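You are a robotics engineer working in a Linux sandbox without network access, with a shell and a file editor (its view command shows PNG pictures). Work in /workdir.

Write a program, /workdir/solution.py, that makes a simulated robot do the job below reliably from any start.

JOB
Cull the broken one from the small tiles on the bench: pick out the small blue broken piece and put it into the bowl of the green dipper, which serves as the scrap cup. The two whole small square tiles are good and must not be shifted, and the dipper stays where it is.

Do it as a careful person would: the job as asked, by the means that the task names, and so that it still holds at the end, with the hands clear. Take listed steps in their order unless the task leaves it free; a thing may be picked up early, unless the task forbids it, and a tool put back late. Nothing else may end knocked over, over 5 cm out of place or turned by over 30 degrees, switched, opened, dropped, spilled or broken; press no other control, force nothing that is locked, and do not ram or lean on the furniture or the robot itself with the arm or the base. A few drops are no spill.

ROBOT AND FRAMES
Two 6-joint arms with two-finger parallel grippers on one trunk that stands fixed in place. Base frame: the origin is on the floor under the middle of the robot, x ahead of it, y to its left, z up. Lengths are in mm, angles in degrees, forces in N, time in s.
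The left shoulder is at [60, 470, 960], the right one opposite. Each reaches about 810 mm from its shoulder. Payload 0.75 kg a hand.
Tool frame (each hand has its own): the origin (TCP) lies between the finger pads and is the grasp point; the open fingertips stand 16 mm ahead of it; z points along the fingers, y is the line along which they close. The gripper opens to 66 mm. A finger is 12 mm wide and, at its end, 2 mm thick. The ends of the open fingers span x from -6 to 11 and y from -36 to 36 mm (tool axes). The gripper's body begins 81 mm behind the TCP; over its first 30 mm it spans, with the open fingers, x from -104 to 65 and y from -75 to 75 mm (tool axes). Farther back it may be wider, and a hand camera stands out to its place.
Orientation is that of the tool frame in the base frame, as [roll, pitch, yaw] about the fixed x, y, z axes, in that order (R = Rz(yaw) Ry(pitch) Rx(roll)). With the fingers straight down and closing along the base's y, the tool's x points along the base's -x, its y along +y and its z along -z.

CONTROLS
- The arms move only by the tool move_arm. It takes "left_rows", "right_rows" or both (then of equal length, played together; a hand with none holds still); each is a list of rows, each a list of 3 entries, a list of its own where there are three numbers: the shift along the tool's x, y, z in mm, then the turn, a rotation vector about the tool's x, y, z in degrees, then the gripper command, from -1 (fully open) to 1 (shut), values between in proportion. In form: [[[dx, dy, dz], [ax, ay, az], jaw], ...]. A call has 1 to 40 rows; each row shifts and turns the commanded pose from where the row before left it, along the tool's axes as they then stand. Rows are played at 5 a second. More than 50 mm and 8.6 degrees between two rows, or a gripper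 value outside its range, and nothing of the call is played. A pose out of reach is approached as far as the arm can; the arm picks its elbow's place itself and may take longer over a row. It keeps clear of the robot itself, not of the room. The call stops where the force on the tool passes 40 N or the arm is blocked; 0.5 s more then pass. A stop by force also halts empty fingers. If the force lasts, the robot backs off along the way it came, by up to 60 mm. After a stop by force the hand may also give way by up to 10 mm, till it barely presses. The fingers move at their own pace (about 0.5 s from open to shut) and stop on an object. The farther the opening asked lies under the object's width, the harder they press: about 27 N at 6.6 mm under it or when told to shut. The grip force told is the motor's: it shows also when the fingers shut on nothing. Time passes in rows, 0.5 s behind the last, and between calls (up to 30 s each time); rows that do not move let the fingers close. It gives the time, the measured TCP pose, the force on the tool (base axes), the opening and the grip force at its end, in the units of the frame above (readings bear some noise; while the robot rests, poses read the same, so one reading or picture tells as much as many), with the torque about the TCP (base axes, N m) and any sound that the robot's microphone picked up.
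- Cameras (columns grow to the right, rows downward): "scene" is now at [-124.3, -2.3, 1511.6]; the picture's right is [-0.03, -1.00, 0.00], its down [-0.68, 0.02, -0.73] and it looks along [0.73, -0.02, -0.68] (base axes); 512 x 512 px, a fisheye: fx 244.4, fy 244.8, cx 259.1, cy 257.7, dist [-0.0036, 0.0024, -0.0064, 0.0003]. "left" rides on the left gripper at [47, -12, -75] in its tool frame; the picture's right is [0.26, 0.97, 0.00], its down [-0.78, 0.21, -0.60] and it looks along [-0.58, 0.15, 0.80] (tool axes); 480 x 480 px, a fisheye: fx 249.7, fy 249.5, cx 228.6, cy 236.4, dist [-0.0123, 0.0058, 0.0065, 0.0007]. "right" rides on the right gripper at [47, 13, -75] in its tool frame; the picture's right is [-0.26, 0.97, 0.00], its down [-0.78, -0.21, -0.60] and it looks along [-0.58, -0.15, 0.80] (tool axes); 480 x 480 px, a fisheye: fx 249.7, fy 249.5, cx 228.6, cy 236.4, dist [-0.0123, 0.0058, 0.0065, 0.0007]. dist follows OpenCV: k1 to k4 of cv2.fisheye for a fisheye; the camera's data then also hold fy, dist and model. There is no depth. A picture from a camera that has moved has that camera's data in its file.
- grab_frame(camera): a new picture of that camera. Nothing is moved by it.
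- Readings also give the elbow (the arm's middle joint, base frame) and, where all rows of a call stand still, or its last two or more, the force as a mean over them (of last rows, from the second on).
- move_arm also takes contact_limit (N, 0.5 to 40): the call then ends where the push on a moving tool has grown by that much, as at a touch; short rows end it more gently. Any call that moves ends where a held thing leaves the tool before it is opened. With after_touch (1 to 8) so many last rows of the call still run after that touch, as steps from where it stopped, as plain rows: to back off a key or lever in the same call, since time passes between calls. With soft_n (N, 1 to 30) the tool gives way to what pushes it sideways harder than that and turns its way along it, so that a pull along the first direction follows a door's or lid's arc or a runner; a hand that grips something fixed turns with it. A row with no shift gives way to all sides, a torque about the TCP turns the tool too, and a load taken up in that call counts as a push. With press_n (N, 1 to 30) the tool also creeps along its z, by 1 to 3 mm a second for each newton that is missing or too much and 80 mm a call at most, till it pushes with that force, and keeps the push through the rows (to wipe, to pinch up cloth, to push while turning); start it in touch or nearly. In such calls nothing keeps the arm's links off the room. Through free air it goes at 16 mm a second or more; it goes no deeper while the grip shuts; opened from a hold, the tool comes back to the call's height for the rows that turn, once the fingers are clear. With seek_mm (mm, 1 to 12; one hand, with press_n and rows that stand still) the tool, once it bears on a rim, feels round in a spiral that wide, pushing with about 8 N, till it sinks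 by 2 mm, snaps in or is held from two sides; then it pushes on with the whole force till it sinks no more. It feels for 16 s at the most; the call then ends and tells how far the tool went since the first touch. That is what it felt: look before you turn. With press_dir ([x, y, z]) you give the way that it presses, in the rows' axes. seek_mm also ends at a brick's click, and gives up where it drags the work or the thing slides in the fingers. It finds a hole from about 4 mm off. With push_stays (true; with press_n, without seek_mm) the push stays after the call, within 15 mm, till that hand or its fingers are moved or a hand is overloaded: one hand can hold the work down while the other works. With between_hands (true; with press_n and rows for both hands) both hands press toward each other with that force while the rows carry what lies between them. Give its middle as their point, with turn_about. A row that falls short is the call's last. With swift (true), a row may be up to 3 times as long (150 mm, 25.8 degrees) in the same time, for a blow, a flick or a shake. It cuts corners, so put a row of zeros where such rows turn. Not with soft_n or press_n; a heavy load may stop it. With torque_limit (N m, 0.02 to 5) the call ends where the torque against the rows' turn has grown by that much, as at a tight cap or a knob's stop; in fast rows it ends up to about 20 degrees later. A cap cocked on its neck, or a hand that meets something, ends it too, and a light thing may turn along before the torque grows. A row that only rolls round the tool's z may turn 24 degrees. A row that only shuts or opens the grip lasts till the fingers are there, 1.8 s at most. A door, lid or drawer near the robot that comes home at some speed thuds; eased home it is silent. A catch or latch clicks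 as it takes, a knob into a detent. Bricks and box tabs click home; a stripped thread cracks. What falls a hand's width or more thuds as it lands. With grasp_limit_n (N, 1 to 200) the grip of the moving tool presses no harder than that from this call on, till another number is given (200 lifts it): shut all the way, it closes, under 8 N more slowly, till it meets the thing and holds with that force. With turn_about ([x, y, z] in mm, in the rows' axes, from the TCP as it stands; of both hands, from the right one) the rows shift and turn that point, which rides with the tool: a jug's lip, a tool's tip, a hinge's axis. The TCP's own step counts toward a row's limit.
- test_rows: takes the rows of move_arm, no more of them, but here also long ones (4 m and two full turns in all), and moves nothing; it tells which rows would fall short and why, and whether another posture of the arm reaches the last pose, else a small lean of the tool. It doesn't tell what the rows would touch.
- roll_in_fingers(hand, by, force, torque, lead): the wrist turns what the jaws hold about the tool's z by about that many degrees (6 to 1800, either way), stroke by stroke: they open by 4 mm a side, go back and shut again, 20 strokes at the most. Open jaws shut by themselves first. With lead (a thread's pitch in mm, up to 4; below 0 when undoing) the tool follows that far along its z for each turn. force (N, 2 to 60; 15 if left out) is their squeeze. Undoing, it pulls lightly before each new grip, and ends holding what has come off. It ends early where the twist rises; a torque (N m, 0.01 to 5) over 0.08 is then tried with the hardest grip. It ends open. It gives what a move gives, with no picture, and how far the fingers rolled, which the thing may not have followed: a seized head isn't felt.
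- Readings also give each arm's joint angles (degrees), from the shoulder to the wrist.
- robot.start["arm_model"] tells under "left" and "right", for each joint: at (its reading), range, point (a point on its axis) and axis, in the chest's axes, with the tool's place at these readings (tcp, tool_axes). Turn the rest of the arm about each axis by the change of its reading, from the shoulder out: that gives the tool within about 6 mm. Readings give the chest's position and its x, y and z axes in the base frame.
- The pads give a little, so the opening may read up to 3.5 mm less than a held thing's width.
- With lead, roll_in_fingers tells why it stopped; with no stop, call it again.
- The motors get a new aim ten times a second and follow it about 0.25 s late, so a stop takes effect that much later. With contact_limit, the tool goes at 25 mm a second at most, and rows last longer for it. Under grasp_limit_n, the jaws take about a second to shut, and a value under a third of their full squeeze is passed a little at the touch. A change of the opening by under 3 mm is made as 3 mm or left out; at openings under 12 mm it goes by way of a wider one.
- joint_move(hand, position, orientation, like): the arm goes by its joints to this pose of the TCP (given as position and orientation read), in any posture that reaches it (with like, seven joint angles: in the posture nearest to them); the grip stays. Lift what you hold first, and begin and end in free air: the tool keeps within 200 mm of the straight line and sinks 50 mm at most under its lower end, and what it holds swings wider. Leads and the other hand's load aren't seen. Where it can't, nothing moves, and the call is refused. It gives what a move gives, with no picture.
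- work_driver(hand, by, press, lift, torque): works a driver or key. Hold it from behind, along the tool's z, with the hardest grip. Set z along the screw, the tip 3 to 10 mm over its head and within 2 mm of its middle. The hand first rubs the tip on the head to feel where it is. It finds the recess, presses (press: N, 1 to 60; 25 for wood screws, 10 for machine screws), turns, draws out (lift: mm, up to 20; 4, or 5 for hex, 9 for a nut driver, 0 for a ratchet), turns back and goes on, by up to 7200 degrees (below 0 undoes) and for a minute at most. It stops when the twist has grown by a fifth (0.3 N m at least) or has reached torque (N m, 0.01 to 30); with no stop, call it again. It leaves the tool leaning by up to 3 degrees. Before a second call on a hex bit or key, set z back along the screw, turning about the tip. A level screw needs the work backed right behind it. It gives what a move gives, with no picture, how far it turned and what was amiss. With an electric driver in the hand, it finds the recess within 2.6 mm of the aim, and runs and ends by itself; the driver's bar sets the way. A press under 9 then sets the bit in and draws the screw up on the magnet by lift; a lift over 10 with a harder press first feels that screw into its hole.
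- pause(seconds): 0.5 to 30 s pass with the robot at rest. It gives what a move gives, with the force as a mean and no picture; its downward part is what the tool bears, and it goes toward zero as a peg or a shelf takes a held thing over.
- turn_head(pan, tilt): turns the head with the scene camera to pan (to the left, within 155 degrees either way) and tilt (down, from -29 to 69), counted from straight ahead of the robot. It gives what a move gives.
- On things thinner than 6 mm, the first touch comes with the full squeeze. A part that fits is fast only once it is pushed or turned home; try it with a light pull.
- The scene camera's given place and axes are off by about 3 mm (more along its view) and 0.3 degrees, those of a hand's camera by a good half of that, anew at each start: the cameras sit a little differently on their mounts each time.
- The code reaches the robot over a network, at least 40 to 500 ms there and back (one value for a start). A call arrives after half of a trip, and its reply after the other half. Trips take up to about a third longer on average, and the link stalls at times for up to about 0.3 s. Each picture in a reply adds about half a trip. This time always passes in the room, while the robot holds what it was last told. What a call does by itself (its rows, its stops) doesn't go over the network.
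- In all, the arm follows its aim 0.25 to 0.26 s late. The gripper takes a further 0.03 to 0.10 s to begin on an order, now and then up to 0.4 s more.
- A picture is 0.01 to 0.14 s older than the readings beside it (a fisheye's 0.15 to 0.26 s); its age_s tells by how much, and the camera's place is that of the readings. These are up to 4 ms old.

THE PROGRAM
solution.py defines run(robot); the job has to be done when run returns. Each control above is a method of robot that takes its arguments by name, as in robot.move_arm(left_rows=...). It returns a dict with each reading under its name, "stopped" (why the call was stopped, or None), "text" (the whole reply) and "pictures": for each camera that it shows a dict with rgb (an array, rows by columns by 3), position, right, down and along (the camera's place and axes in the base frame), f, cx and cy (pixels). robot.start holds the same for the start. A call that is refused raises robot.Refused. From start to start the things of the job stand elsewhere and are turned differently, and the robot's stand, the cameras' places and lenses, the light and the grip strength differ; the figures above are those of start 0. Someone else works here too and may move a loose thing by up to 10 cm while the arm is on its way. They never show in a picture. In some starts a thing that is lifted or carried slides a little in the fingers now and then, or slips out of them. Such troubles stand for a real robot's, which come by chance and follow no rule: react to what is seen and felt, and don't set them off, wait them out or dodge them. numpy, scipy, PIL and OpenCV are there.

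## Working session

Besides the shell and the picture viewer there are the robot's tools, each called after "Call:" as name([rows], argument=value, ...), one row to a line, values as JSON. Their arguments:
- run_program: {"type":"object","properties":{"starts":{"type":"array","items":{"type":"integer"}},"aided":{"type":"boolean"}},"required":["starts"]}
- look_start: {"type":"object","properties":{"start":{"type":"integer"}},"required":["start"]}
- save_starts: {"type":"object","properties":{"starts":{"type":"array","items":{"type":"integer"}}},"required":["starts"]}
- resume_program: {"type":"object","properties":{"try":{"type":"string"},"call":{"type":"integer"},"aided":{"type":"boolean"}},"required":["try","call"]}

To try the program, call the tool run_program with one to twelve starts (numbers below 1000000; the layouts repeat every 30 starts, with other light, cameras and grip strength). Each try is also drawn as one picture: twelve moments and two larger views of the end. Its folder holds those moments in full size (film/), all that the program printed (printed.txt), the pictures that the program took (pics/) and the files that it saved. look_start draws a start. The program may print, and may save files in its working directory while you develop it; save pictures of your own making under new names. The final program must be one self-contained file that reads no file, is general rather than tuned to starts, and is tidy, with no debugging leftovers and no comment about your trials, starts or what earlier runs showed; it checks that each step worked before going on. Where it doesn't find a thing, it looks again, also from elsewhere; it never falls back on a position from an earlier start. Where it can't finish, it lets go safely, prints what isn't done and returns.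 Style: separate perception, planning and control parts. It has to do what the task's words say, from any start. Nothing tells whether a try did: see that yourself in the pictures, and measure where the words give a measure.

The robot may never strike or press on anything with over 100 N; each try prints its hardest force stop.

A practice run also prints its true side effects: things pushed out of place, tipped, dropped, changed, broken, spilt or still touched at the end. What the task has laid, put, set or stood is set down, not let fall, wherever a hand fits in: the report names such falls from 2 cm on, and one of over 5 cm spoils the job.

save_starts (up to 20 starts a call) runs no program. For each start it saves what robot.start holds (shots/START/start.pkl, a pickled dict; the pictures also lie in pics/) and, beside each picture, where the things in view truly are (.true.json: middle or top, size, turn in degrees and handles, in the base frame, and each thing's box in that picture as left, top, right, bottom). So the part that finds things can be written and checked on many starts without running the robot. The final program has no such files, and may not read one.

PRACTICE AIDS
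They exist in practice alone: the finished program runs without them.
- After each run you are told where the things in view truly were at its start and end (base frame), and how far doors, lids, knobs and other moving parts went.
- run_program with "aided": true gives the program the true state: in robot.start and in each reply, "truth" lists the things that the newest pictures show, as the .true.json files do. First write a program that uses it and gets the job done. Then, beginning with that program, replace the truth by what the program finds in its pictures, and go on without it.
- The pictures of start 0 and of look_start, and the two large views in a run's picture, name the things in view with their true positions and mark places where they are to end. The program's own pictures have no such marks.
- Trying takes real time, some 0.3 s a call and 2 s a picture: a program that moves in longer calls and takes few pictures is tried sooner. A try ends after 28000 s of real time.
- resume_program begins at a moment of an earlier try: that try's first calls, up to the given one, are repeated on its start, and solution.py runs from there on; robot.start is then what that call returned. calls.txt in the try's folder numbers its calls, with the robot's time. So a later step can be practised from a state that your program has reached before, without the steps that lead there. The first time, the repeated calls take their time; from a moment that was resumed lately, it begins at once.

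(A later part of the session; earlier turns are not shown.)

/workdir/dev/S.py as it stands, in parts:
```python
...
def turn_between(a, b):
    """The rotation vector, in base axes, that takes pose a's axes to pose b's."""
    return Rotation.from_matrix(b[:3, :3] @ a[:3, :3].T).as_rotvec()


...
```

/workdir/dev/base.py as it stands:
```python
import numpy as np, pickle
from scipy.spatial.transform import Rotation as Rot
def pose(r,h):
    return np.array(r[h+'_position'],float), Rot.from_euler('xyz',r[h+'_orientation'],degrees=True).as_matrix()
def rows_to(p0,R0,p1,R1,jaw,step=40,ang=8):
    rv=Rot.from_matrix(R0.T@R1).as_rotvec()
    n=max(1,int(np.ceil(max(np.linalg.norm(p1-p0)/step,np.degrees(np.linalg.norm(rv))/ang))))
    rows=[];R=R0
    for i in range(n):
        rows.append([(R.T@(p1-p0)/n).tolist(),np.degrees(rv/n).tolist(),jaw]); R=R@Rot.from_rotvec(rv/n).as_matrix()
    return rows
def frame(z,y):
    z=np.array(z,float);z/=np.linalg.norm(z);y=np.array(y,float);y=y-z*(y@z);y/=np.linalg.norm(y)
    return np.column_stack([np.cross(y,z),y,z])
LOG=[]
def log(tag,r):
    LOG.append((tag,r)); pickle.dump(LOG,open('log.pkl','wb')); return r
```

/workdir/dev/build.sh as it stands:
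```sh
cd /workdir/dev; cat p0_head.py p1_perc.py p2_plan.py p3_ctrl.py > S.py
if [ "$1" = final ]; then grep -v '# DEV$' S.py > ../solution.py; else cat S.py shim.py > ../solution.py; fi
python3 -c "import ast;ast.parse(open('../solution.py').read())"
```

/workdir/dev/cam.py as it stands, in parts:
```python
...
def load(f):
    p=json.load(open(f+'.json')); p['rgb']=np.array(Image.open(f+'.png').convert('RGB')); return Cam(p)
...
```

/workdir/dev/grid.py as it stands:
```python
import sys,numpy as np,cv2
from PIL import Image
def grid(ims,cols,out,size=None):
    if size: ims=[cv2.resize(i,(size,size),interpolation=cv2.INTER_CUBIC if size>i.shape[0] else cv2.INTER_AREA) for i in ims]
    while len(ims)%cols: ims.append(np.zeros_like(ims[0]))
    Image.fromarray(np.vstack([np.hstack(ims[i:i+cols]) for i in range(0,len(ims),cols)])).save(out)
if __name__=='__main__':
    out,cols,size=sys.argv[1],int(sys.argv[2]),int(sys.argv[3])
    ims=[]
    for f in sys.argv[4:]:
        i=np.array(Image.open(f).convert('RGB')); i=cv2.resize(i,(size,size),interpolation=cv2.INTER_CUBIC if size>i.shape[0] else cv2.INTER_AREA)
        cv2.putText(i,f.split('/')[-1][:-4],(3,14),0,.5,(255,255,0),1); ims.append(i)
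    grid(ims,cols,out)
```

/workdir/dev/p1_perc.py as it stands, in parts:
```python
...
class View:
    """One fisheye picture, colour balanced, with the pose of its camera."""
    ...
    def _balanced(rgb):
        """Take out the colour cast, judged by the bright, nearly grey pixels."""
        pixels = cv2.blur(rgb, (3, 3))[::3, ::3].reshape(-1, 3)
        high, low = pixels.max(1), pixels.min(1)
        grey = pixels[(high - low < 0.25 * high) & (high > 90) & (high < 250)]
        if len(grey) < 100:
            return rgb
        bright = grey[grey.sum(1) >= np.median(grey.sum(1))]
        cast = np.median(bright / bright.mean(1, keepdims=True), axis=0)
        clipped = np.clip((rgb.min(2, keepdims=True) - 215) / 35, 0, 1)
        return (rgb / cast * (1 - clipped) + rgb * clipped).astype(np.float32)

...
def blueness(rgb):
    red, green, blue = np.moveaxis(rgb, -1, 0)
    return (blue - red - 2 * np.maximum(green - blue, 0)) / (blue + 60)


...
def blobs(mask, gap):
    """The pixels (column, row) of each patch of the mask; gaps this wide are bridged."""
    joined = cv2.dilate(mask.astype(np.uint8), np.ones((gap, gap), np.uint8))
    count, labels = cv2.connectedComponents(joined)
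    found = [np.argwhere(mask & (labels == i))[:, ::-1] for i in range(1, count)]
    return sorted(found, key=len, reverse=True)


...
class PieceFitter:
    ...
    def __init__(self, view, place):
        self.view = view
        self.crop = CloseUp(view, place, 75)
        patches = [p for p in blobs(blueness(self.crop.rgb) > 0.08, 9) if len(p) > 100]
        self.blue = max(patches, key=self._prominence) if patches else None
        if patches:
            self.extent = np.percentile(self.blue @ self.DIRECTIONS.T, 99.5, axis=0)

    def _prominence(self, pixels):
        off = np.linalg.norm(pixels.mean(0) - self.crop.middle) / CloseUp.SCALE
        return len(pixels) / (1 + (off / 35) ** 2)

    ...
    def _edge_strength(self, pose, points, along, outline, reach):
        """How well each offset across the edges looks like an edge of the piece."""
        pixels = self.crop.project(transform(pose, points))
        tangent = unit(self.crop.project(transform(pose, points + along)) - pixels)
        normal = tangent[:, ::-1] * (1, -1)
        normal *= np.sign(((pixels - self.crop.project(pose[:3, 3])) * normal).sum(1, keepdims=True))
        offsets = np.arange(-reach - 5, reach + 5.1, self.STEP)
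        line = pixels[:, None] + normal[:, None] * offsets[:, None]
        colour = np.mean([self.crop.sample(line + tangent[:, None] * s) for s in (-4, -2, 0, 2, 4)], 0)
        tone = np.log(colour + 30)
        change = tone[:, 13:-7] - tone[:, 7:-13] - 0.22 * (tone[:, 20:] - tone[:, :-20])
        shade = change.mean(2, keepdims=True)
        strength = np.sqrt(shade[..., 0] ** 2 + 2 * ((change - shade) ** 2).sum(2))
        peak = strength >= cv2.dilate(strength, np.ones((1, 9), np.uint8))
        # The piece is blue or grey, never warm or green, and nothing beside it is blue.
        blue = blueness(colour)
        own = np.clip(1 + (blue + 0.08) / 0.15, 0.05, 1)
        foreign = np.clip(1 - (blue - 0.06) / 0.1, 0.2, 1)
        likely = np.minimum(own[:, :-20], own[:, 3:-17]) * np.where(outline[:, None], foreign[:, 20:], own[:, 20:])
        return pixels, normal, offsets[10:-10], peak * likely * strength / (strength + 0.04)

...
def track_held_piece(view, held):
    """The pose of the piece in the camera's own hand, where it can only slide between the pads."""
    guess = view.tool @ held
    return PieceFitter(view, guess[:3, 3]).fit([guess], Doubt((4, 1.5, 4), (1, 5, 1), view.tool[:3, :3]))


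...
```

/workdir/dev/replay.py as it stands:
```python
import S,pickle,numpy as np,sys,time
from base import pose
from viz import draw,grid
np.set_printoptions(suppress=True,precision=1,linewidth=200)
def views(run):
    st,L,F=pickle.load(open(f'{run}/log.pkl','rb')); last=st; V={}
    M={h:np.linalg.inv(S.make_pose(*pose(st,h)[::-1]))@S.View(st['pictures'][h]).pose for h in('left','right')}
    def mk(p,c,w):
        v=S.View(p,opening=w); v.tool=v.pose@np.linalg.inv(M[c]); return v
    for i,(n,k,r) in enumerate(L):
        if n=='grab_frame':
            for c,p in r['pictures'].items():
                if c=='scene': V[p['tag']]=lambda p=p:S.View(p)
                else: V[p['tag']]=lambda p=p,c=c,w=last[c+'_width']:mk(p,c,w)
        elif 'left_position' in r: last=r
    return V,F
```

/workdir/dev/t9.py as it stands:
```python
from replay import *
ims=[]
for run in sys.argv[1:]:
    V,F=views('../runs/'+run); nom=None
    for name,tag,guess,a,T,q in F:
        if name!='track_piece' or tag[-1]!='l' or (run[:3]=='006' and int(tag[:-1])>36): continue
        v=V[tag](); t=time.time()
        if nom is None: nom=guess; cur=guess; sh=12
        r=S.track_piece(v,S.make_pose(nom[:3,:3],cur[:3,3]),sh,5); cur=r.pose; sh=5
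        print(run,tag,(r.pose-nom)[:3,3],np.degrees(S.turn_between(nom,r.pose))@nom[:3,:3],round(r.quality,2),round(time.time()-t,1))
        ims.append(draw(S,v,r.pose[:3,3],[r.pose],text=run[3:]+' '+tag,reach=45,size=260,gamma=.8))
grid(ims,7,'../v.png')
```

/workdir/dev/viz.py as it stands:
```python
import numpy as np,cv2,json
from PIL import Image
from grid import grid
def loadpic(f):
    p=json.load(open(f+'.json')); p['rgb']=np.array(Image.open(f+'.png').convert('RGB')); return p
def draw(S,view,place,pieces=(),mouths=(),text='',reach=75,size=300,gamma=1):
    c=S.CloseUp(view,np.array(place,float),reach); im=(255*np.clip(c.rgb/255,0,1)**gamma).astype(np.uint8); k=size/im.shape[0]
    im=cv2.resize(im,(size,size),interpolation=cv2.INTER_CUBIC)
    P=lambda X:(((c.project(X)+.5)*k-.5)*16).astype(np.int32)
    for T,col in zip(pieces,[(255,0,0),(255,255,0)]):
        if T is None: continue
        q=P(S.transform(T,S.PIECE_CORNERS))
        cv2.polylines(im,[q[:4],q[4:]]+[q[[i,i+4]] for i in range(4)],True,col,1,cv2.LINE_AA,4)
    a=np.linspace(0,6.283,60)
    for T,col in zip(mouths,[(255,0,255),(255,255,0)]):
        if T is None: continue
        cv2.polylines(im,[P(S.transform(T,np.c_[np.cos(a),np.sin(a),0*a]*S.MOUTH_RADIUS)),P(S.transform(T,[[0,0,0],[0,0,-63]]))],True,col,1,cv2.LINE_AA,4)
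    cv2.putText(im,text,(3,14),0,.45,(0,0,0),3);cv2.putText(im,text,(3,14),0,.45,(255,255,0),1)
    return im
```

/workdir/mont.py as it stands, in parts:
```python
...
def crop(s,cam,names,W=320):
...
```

View /workdir/v.png

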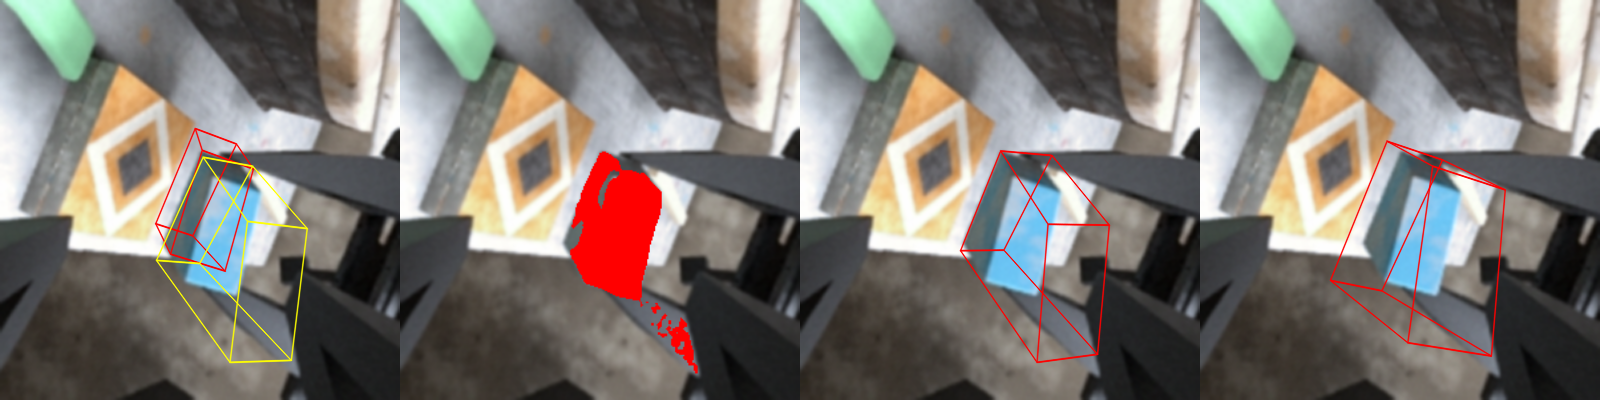

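```bash
cd /workdir/dev; cat > t11.py <<'E'
from replay import *
import cv2
np.set_printoptions(precision=3)
for run in ('007_start0','007_start20'):
  st,L,F=pickle.load(open(f'../runs/{run}/log.pkl','rb'))
  for n,k,r in [(0,0,st)]+L:
    for c,p in r.get('pictures',{}).items():
        rgb=p['rgb'].astype(np.float32); b=S.View._balanced(rgb); m=(rgb.min(2)<200)&(rgb.min(2)>60)
        print(run,c,p.get('tag'),np.median(rgb[m]/b[m],0),rgb[140:340,140:340].mean().round(),np.median(rgb[400:440,200:260].reshape(-1,3),0))
E
python3 t11.py; cd ../runs/007_start0/pics; ls *.png; python3 ../../../dev/grid.py ../../../v.png 5 380 $(ls *.png | sed -n '4,6p;9,10p;13p;19,22p')
```

```text
007_start0 scene None [1.027 1.008 0.965] 97.0 [103. 107. 112.]
007_start0 right None [0.996 1.005 0.999] 108.0 [168. 156. 152.]
007_start0 left None [1.013 1.002 0.984] 128.0 [176. 175. 172.]
007_start0 scene 4s [1.027 1.008 0.965] 109.0 [104. 108. 113.]
007_start0 right 6r [0.992 1.005 1.003] 137.0 [149.  149.  149.5]
007_start0 right 11r [0.991 1.005 1.005] 133.0 [130.5 130.  126. ]
007_start0 right 16r [0.99  1.005 1.005] 136.0 [126. 127. 125.]
007_start0 right 19r [0.99  1.005 1.005] 133.0 [85. 85. 78.]
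007_start0 left 25l [1.05  1.006 0.942] 80.0 [106.  95.  81.]
007_start0 left 31l [1.053 1.007 0.939] 93.0 [120. 108.  93.]
007_start0 left 36l [1.019 1.006 0.977] 101.0 [133. 120. 104.]
007_start0 left 39l [1.017 1.004 0.978] 90.0 [110.  99.  84.]
007_start0 left 42l [1.015 1.004 0.98 ] 95.0 [114. 102.  87.]
007_start0 left 47l [1.013 1.004 0.982] 95.0 [106.  95.  85.]
007_start0 left 51l [1.013 1.004 0.982] 95.0 [108.  96.  85.]
007_start0 left 56l [1.013 1.003 0.982] 93.0 [106.  95.  87.]
007_start0 left 61l [1.014 1.003 0.981] 92.0 [105.5  95.   85. ]
007_start0 left 66l [1.014 1.003 0.982] 87.0 [107.  96.  82.]
007_start0 left 73l [1.023 1.002 0.97 ] 129.0 [144. 136. 124.]
007_start0 left 78l [1.015 1.003 0.982] 85.0 [53. 52. 50.]
007_start0 left 82l [1.015 1.004 0.981] 92.0 [34. 33. 31.]
007_start0 left 86l [1.014 1.003 0.982] 81.0 [45. 43. 38.]
007_start0 left 90l [1.014 1.003 0.982] 74.0 [52. 46. 38.]
007_start0 left 92l [1.013 1.004 0.982] 87.0 [57. 50. 42.]
007_start0 left 95l [1.014 1.003 0.982] 156.0 [43. 41. 39.]
007_start0 scene 97s [1.027 1.008 0.965] 110.0 [104. 107. 113.]
007_start20 scene None [1.105 1.016 0.88 ] 73.0 [108. 104.  98.]
007_start20 right None [1.053 1.016 0.931] 118.0 [162. 151. 130.]
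007_start20 left None [0.95  1.034 1.017] 109.0 [149. 160. 151.]
007_start20 scene 4s [1.103 1.016 0.881] 92.0 [107. 103.  98.]
007_start20 right 6r [1.046 1.016 0.936] 127.0 [172. 174. 166.]
007_start20 right 12r [1.05  1.017 0.934] 163.0 [166. 157. 134.]
007_start20 right 17r [1.048 1.016 0.936] 160.0 [147. 141. 127.]
007_start20 right 21r [1.038 1.016 0.943] 128.0 [52.5 51.  44. ]
007_start20 left 26l [0.98  1.035 0.984] 117.0 [154. 160. 159.]
007_start20 left 30l [0.959 1.034 1.007] 105.0 [138. 149. 143.]
007_start20 left 32l [0.958 1.034 1.007] 102.0 [100. 104.  98.]
007_start20 left 36l [0.955 1.033 1.01 ] 97.0 [95. 92. 83.]
007_start20 left 42l [0.953 1.033 1.014] 71.0 [70. 69. 62.]
007_start20 left 45l [0.954 1.033 1.013] 69.0 [83. 81. 70.]
007_start20 left 49l [0.955 1.033 1.013] 81.0 [92.  90.5 78. ]
007_start20 left 53l [0.954 1.033 1.013] 64.0 [72. 71. 61.]
007_start20 left 56l [0.954 1.033 1.013] 60.0 [61. 62. 56.]
007_start20 left 58l [0.954 1.033 1.013] 57.0 [54. 55. 51.]
007_start20 left 61l [0.953 1.033 1.014] 102.0 [81. 79. 69.]
007_start20 scene 63s [1.103 1.016 0.882] 93.0 [108. 104.  99.]
000_left.png
000_right.png
000_scene.png
005_scene.png
008_right.png
014_right.png
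020_right.png
024_right.png
033_left.png
040_left.png
046_left.png
050_left.png
054_left.png
060_left.png
065_left.png
071_left.png
077_left.png
083_left.png
093_left.png
099_left.png
104_left.png
109_left.png
113_left.png
115_left.png
119_left.png
121_scene.png
```

View /workdir/v.png

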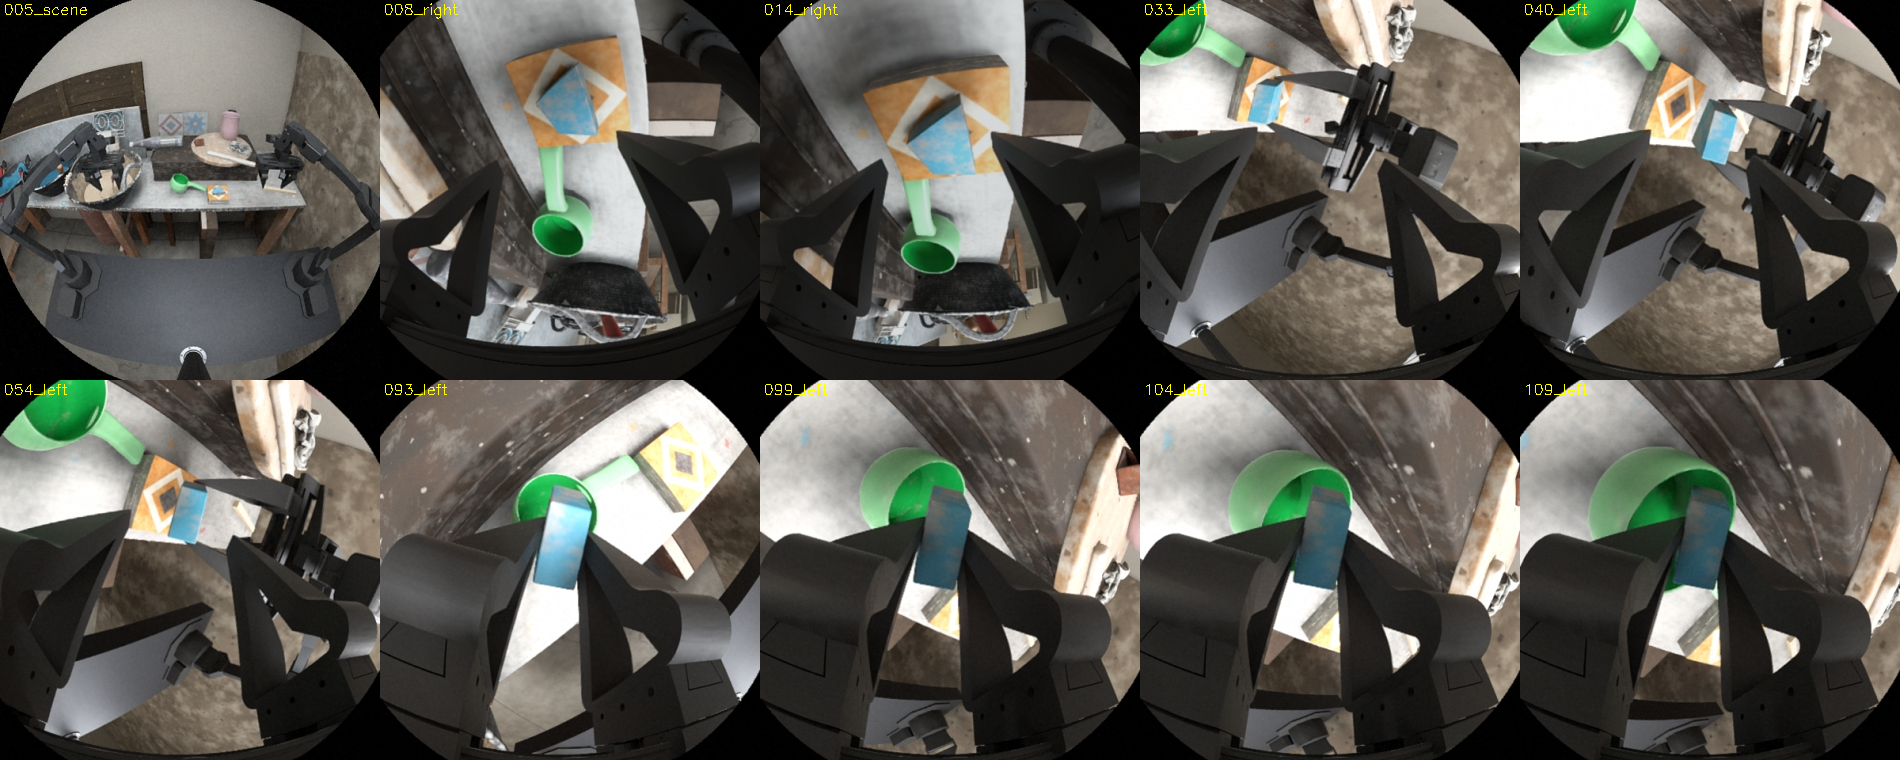

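```bash
cd /workdir/dev; cat > t11.py <<'E'
from replay import *
import cv2,glob
from PIL import Image
np.set_printoptions(precision=3)
def est(rgb):
    px=cv2.blur(rgb.astype(np.float32),(3,3))[::3,::3].reshape(-1,3); hi,lo=px.max(1),px.min(1)
    g=px[(hi-lo<.3*hi)&(hi>110)&(hi<245)]
    ch=g/g.mean(1,keepdims=True); w=(g.mean(1)/200)**4
    c=ch[np.linspace(0,len(ch)-1,200).astype(int)]
    d=((c[:,None]-ch[::3])**2).sum(2)
    dens=np.exp(-d/.015**2)@w[::3]
    k=dens.argmax(); return np.median(ch[::3][d[k]<.02**2],0)
for run in ('007_start0','007_start20'):
  st,L,F=pickle.load(open(f'../runs/{run}/log.pkl','rb')); o={}
  for n,k,r in [(0,0,st)]+L:
    for c,p in r.get('pictures',{}).items(): e=est(p['rgb']); o.setdefault(c,[]).append(e[2]-e[0])
  for c in o: print(run,c,np.array(o[c]))
ims=[]
for s in (10,17,23,24,3,7,12,15):
  for c in('left','right'):
    rgb=np.array(Image.open(f'../shots/{s}/pics/000_{c}.png').convert('RGB')); e=est(rgb); b=S.View._balanced(rgb.astype(np.float32)); m=(rgb.min(2)<200)&(rgb.min(2)>60)
    print(s,c,e,np.median(rgb[m]/b[m],0)); ims.append(cv2.resize(np.clip(rgb/e,0,255).astype(np.uint8),(240,240)))
grid(ims,8,'../v.png')
E
python3 t11.py
```

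```text
007_start0 scene [-0.065 -0.065 -0.065]
007_start0 right [0.01  0.011 0.014 0.014 0.014]
007_start0 left [-0.027 -0.034 -0.029 -0.028 -0.027 -0.028 -0.029 -0.029 -0.029 -0.029 -0.03  -0.031 -0.031 -0.031 -0.03  -0.029 -0.029 -0.03 ]
007_start20 scene [-0.234 -0.229 -0.229]
007_start20 right [-0.119 -0.111 -0.12  -0.115 -0.092]
007_start20 left [0.068 0.056 0.055 0.055 0.084 0.061 0.059 0.058 0.059 0.059 0.06  0.06 ]
10 left [1.051 0.999 0.95 ] [1.065 1.    0.933]
10 right [1.095 1.    0.905] [1.076 0.999 0.922]
17 left [1.028 1.003 0.972] [1.049 1.004 0.945]
17 right [1.022 1.002 0.975] [1.039 1.005 0.958]
23 left [0.968 1.012 1.018] [0.997 1.024 0.979]
23 right [1.122 1.015 0.862] [1.108 1.015 0.874]
24 left [0.986 1.001 1.012] [0.994 1.001 1.002]
24 right [1.054 1.001 0.945] [1.036 0.998 0.964]
3 left [1.025 1.019 0.955] [1.027 1.02  0.952]
3 right [1.039 1.017 0.944] [1.044 1.018 0.938]
7 left [0.999 1.    1.002] [1.003 1.001 0.994]
7 right [1.001 1.006 0.992] [1.006 1.008 0.987]
12 left [0.998 1.013 0.988] [1.005 1.013 0.978]
12 right [1.036 1.006 0.958] [1.082 1.007 0.917]
15 left [1.037 1.009 0.954] [1.038 1.009 0.951]
15 right [1.041 1.005 0.954] [1.046 1.005 0.949]
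```

View /workdir/v.png

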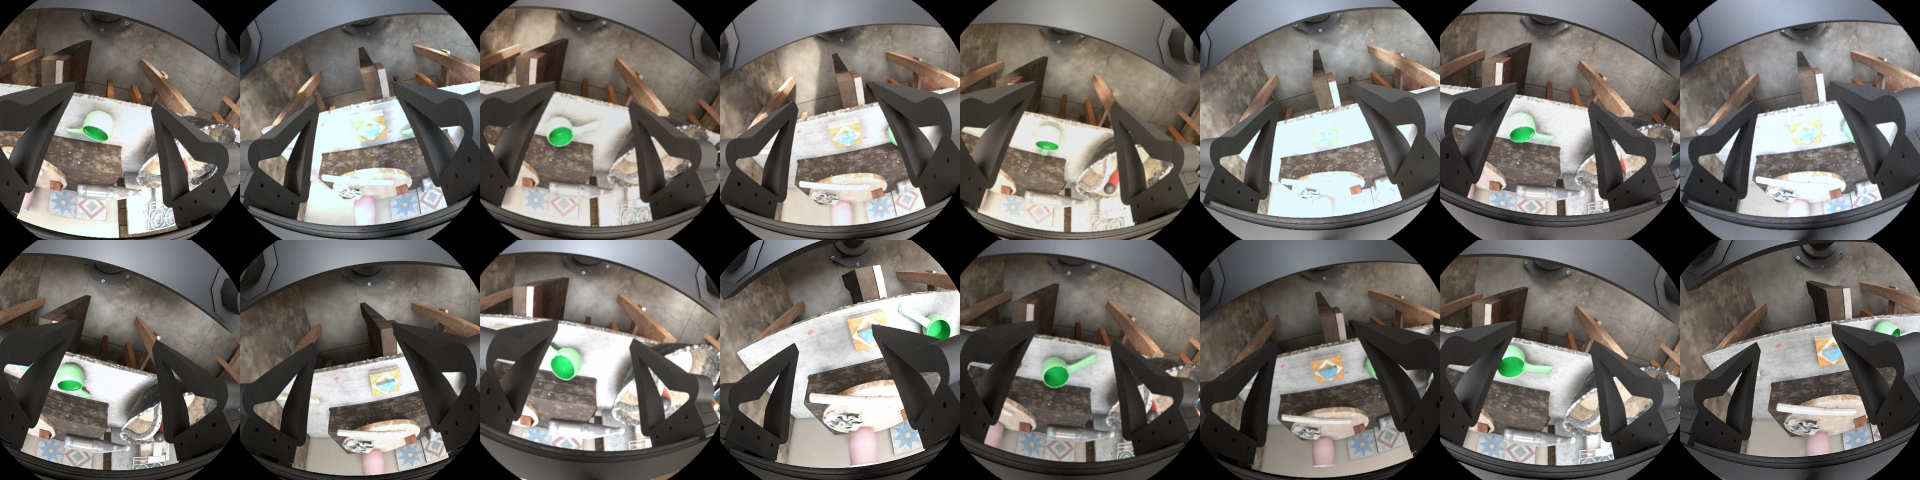

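```bash
cd /workdir/dev; python3 - <<'E'
s=open('p1_perc.py').read()
old=s[s.index("        \"\"\"Take out the colour cast"):s.index("        clipped = np.clip")]
new='''        """Take out the colour cast: the commonest tint among the bright, greyish pixels."""
        pixels = cv2.blur(rgb, (3, 3))[::5, ::5].reshape(-1, 3)
        high, low = pixels.max(1), pixels.min(1)
        grey = pixels[(high - low < 0.3 * high) & (high > 110) & (high < 245)]
        if len(grey) < 50:
            return rgb
        tints = grey / grey.mean(1, keepdims=True)
        apart = np.linalg.norm(tints[::len(tints) // 200 + 1, None] - tints, axis=2)
        commonest = (np.exp(-(apart / 0.015) ** 2) @ grey.mean(1) ** 4).argmax()
        cast = np.median(tints[apart[commonest] < 0.02], axis=0)
'''
s=s.replace(old,new)
old=s[s.index("        patches = [p for p in blobs(blueness(self.crop.rgb)"):s.index("    def _prominence")]
new='''        self.threshold = 0.08
        self.blue = self._blue_patch()
        if self.blue is not None:
            vivid = np.percentile(blueness(self.crop.rgb[self.blue[:, 1], self.blue[:, 0]]), 90)
            self.threshold = max(0.08, 0.35 * vivid)
            self.blue = self._blue_patch()
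        if self.blue is not None:
            self.extent = np.percentile(self.blue @ self.DIRECTIONS.T, 99.5, axis=0)

    def _blue_patch(self):
        patches = [p for p in blobs(blueness(self.crop.rgb) > self.threshold, 9) if len(p) > 100]
        return max(patches, key=self._prominence, default=None)

'''
s=s.replace(old,new)
s=s.replace("np.clip(1 - (blue - 0.06) / 0.1, 0.2, 1)","np.clip(1 - (blue - self.threshold) / 0.1, 0.2, 1)")
open('p1_perc.py','w').write(s)
E
sh build.sh; python3 t9.py 006_start20 007_start20 007_start0
```

```text
006_start20 24l [14.7  5.5  9.9] [-10.2   1.3 -10.7] 0.89 0.5
006_start20 28l [17.4  5.9 15.7] [ -8.9   2.6 -13.2] 0.9 0.5
006_start20 32l [17.7  5.7 16.5] [ -8.5   3.2 -13. ] 0.9 0.5
006_start20 36l [16.7  4.6 16.8] [-10.2   0.1 -12.6] 0.82 0.5
007_start20 26l [ 6.6 -6.1 15.9] [-9.5 -1.  -4.7] 0.61 0.6
007_start20 30l [ 6.5 -3.7 18.3] [-9.3 -1.1 -3. ] 0.91 0.4
007_start20 32l [ 6.2 -4.5 17. ] [-8.8 -1.2 -3.3] 0.79 0.4
007_start20 36l [ 7.5 -4.  15.1] [-8.7 -1.1 -5. ] 0.78 0.4
007_start0 25l [ -4.7   4.  -20.9] [-2.2  0.5 -0.4] 0.9 0.6
007_start0 31l [-12.1  -3.1 -18.2] [-2.   1.   0.2] 0.98 0.5
007_start0 36l [-7.4 14.7 -2.1] [-1.3  3.3  2.7] 0.88 0.8
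007_start0 39l [ -6.6   2.9 -14.5] [-1.7  0.2 -0.1] 0.97 1.2
007_start0 42l [ -7.1   1.9 -13.6] [-1.7  2.  -0.7] 0.88 0.4
007_start0 47l [ -5.8   1.5 -11.2] [-1.7  0.  -0.3] 0.9 0.5
007_start0 51l [ -5.7   1.6 -10.3] [-1.8 -0.  -0.6] 0.95 0.6
007_start0 56l [-7.7  1.8 -9.3] [-1.4  1.8 -1.8] 0.96 0.7
007_start0 61l [ -7.5   0.6 -10.5] [-1.5  0.8  0.5] 1.0 0.6
007_start0 66l [ -7.8   0.8 -10.4] [-1.   1.1 -0.8] 1.0 0.7
```

```bash
cd /workdir/dev; cat > t12.py <<'E'
from replay import *
ims=[]
for run in sys.argv[1:]:
    V,F=views('../runs/'+run); cur=None
    for name,tag,guess,a,T,q in F:
        if name!='track_held_piece': continue
        v=V[tag](); t=time.time()
        if cur is None: cur=guess; print(cur[:3,3])
        r=S.track_held_piece(v,cur); H=np.linalg.inv(v.tool)@r.pose
        print(run,tag,H[:3,3],np.degrees(S.turn_between(cur,H)),round(r.quality,2),round(time.time()-t,1))
        ims.append(draw(S,v,r.pose[:3,3],[r.pose],text=run[3:]+' '+tag,reach=45,size=260,gamma=.8))
grid(ims,7,'../v.png')
E
python3 t12.py 007_start20 007_start0
```

```text
[ 2.5 -0.  20.1]
007_start20 42l [ 1.7 -1.  19.2] [-1.  -2.3  1.6] 0.89 0.4
007_start20 45l [ 1.6 -1.  19.1] [-1.1 -2.6  1.7] 0.92 0.5
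007_start20 49l [ 2.5 -0.7 21.1] [-0.1  0.3  0.4] 0.69 0.7
007_start20 53l [ 1.9 -0.4 21.5] [-0.3  0.   0.3] 0.66 0.4
007_start20 56l [ 1.9 -0.6 20.8] [ 0.2 -0.6  0.4] 0.55 0.4
[-0.8  0.  22.2]
007_start0 73l [ 0.3 -1.2 21.7] [ 0.4 -0.7  0.1] 1.0 0.6
007_start0 78l [ 0.8 -1.4 20.6] [ 0.1 -1.8 -0.6] 1.0 0.5
007_start0 82l [ 0.7 -1.3 20.9] [ 0.2 -1.4 -0.8] 0.97 0.5
007_start0 86l [ 0.7 -1.2 20.9] [-0.1 -1.4 -0.8] 0.85 0.5
007_start0 90l [ 0.1 -0.9 21.6] [-0.3 -1.3  0.3] 0.79 0.7
```

View /workdir/v.png

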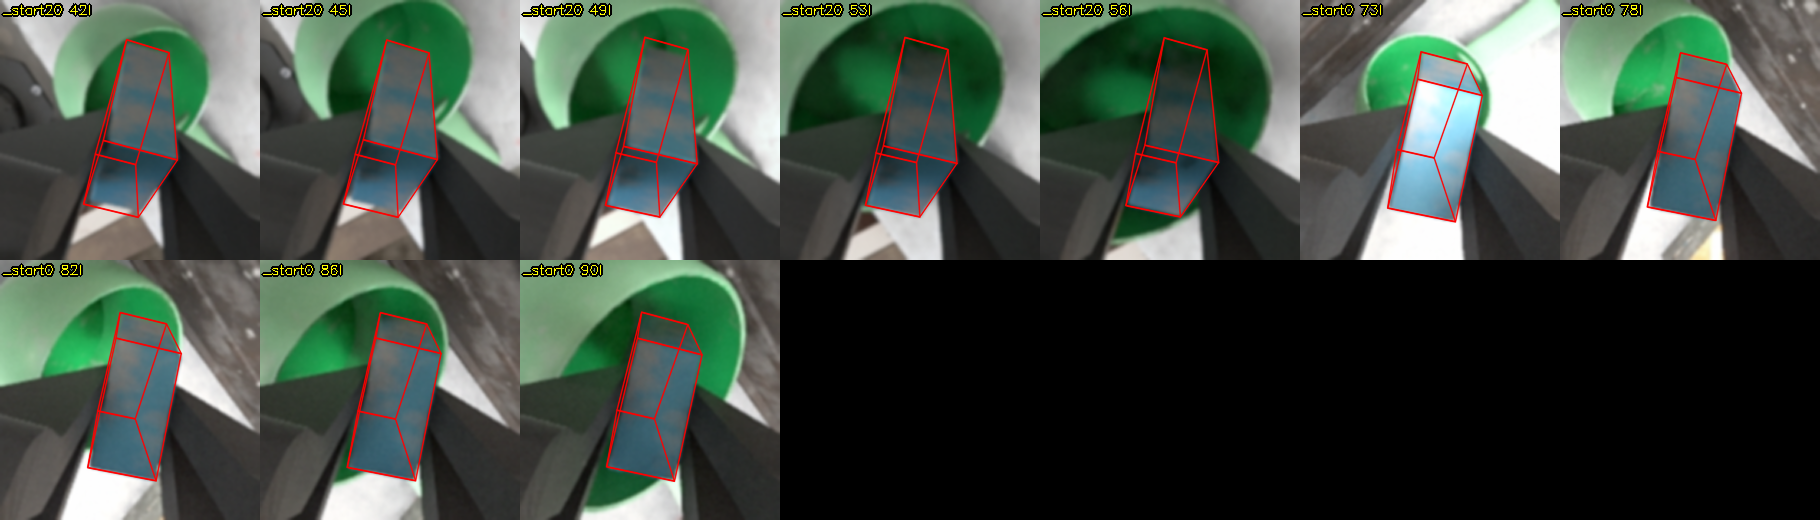

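```bash
cd /workdir/dev; wc -l *.py; cat build.sh; cat p0_head.py
```

```text
   968 S.py
    17 base.py
    34 cam.py
    43 feas.py
    13 grid.py
   108 p0_head.py
   381 p1_perc.py
   252 p2_plan.py
   227 p3_ctrl.py
    16 replay.py
    58 shim.py
    11 t1.py
    11 t10.py
    23 t11.py
    12 t12.py
    30 t2.py
    35 t3.py
    16 t4.py
    17 t5.py
    12 t6.py
     6 t7.py
    14 t8.py
    12 t9.py
    19 viz.py
  2335 total
cd /workdir/dev; cat p0_head.py p1_perc.py p2_plan.py p3_ctrl.py > S.py
if [ "$1" = final ]; then grep -v '# DEV$' S.py > ../solution.py; else cat S.py shim.py > ../solution.py; fi
python3 -c "import ast;ast.parse(open('../solution.py').read())"
"""Cull the blue broken tile piece into the bowl of the green dipper.

The bowl's mouth is hardly wider than the piece, so a hand that holds the piece by
its edges cannot reach in. One hand therefore lifts it by its edges, the other takes
it over by its faces and lowers it end first to the bottom of the bowl.

Lengths are in mm. A pose is a 4 x 4 matrix, in the base frame unless named otherwise.
"""
import itertools
from dataclasses import dataclass, replace

import cv2
import numpy as np
from scipy.optimize import least_squares, minimize
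from scipy.spatial.transform import Rotation

# ----------------------------------------------------------------------------------
# Shapes and geometry
# ----------------------------------------------------------------------------------

AHEAD, LEFT, UP = np.eye(3)
BENCH_Z = 850.0
TILE_THICKNESS = 16.0

# The piece is a prism. Its frame: the origin is the centre of mass, x runs along the
# long side to the sharp corner, y across to the blunt corner, z through the faces.
PIECE_OUTLINE = np.array([(-30.6, -17.6), (34.7, -17.6), (12.0, 26.0), (-23.0, 15.8)])
PIECE_THICKNESS = 18.0
PIECE_CORNERS = np.array([(x, y, side * PIECE_THICKNESS / 2)
                          for side in (-1, 1) for x, y in PIECE_OUTLINE])
PIECE_SIDES = np.roll(PIECE_OUTLINE, -1, 0) - PIECE_OUTLINE
PIECE_NORMALS = np.array([(0, 0, -1), (0, 0, 1)]
                         + [np.array([dy, -dx, 0]) / np.hypot(dx, dy) for dx, dy in PIECE_SIDES])
PIECE_FACE_DISTANCES = (PIECE_CORNERS @ PIECE_NORMALS.T).max(0)
# Each edge: its two corners and its two faces.
PIECE_EDGES = np.array([edge for i in range(4) for edge in (
    (i, (i + 1) % 4, 0, 2 + i), (4 + i, 4 + (i + 1) % 4, 1, 2 + i), (i, 4 + i, 2 + i, 2 + (i - 1) % 4))])

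# The bowl's frame: the origin is the middle of the mouth, z points out of it.
MOUTH_RADIUS = 38.0
RIM = MOUTH_RADIUS * np.array([(np.cos(a), np.sin(a), 0) for a in np.arange(72) * np.pi / 36])
BOWL_RADIUS = 46.0
BOWL_INSIDE = np.array([(38, 0), (42, -14), (44, -30), (43, -44), (38, -55), (32, -60),
                        (24, -63), (0, -63)], float)
BELLY_DEPTH = 32.0
BELLY_HEIGHT = 38.0
USUAL_BOWL_TILT = np.radians(18)

FULL_OPENING = 66.0
FINGER_TIP = 16.0
PAD_X = 3.0
CAMERA = np.array([47.0, 0.0, -75.0])


def finger_section(back):
    """A finger's half width and thickness, this far behind its tip."""
    return 6 + 0.22 * back, np.minimum(2 + 0.38 * back, 22)


def unit(v):
    v = np.asarray(v, float)
    return v / (np.linalg.norm(v, axis=-1, keepdims=True) + 1e-12)


def make_pose(rotation=np.eye(3), position=(0, 0, 0)):
    pose = np.eye(4)
    pose[:3, :3], pose[:3, 3] = rotation, position
    return pose


def axes_from(z, x):
    """The rotation with this z axis whose x axis is as near to x as can be."""
    z = unit(z)
    y = unit(np.cross(z, x))
    return np.column_stack([np.cross(y, z), y, z])


def turn(vector):
    return Rotation.from_rotvec(vector).as_matrix()


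def turn_between(a, b):
    """The rotation vector, in base axes, that takes pose a's axes to pose b's."""
    return Rotation.from_matrix(b[:3, :3] @ a[:3, :3].T).as_rotvec()


def turn_onto(a, b):
    """The smallest rotation vector that takes direction a to direction b."""
    return unit(np.cross(a, b)) * angle_between(a, b)


def nudged(pose, shift=(0, 0, 0), rotation=(0, 0, 0)):
    """The pose shifted, and turned about its own origin, along the base axes."""
    return make_pose(turn(rotation) @ pose[:3, :3], pose[:3, 3] + shift)


def transform(pose, points):
    return np.asarray(points, float) @ pose[:3, :3].T + pose[:3, 3]


def angle_between(a, b):
    return np.arccos(np.clip(unit(a) @ unit(b), -1, 1))


def distance(a, b):
    return np.linalg.norm(a[:3, 3] - b[:3, 3])
```

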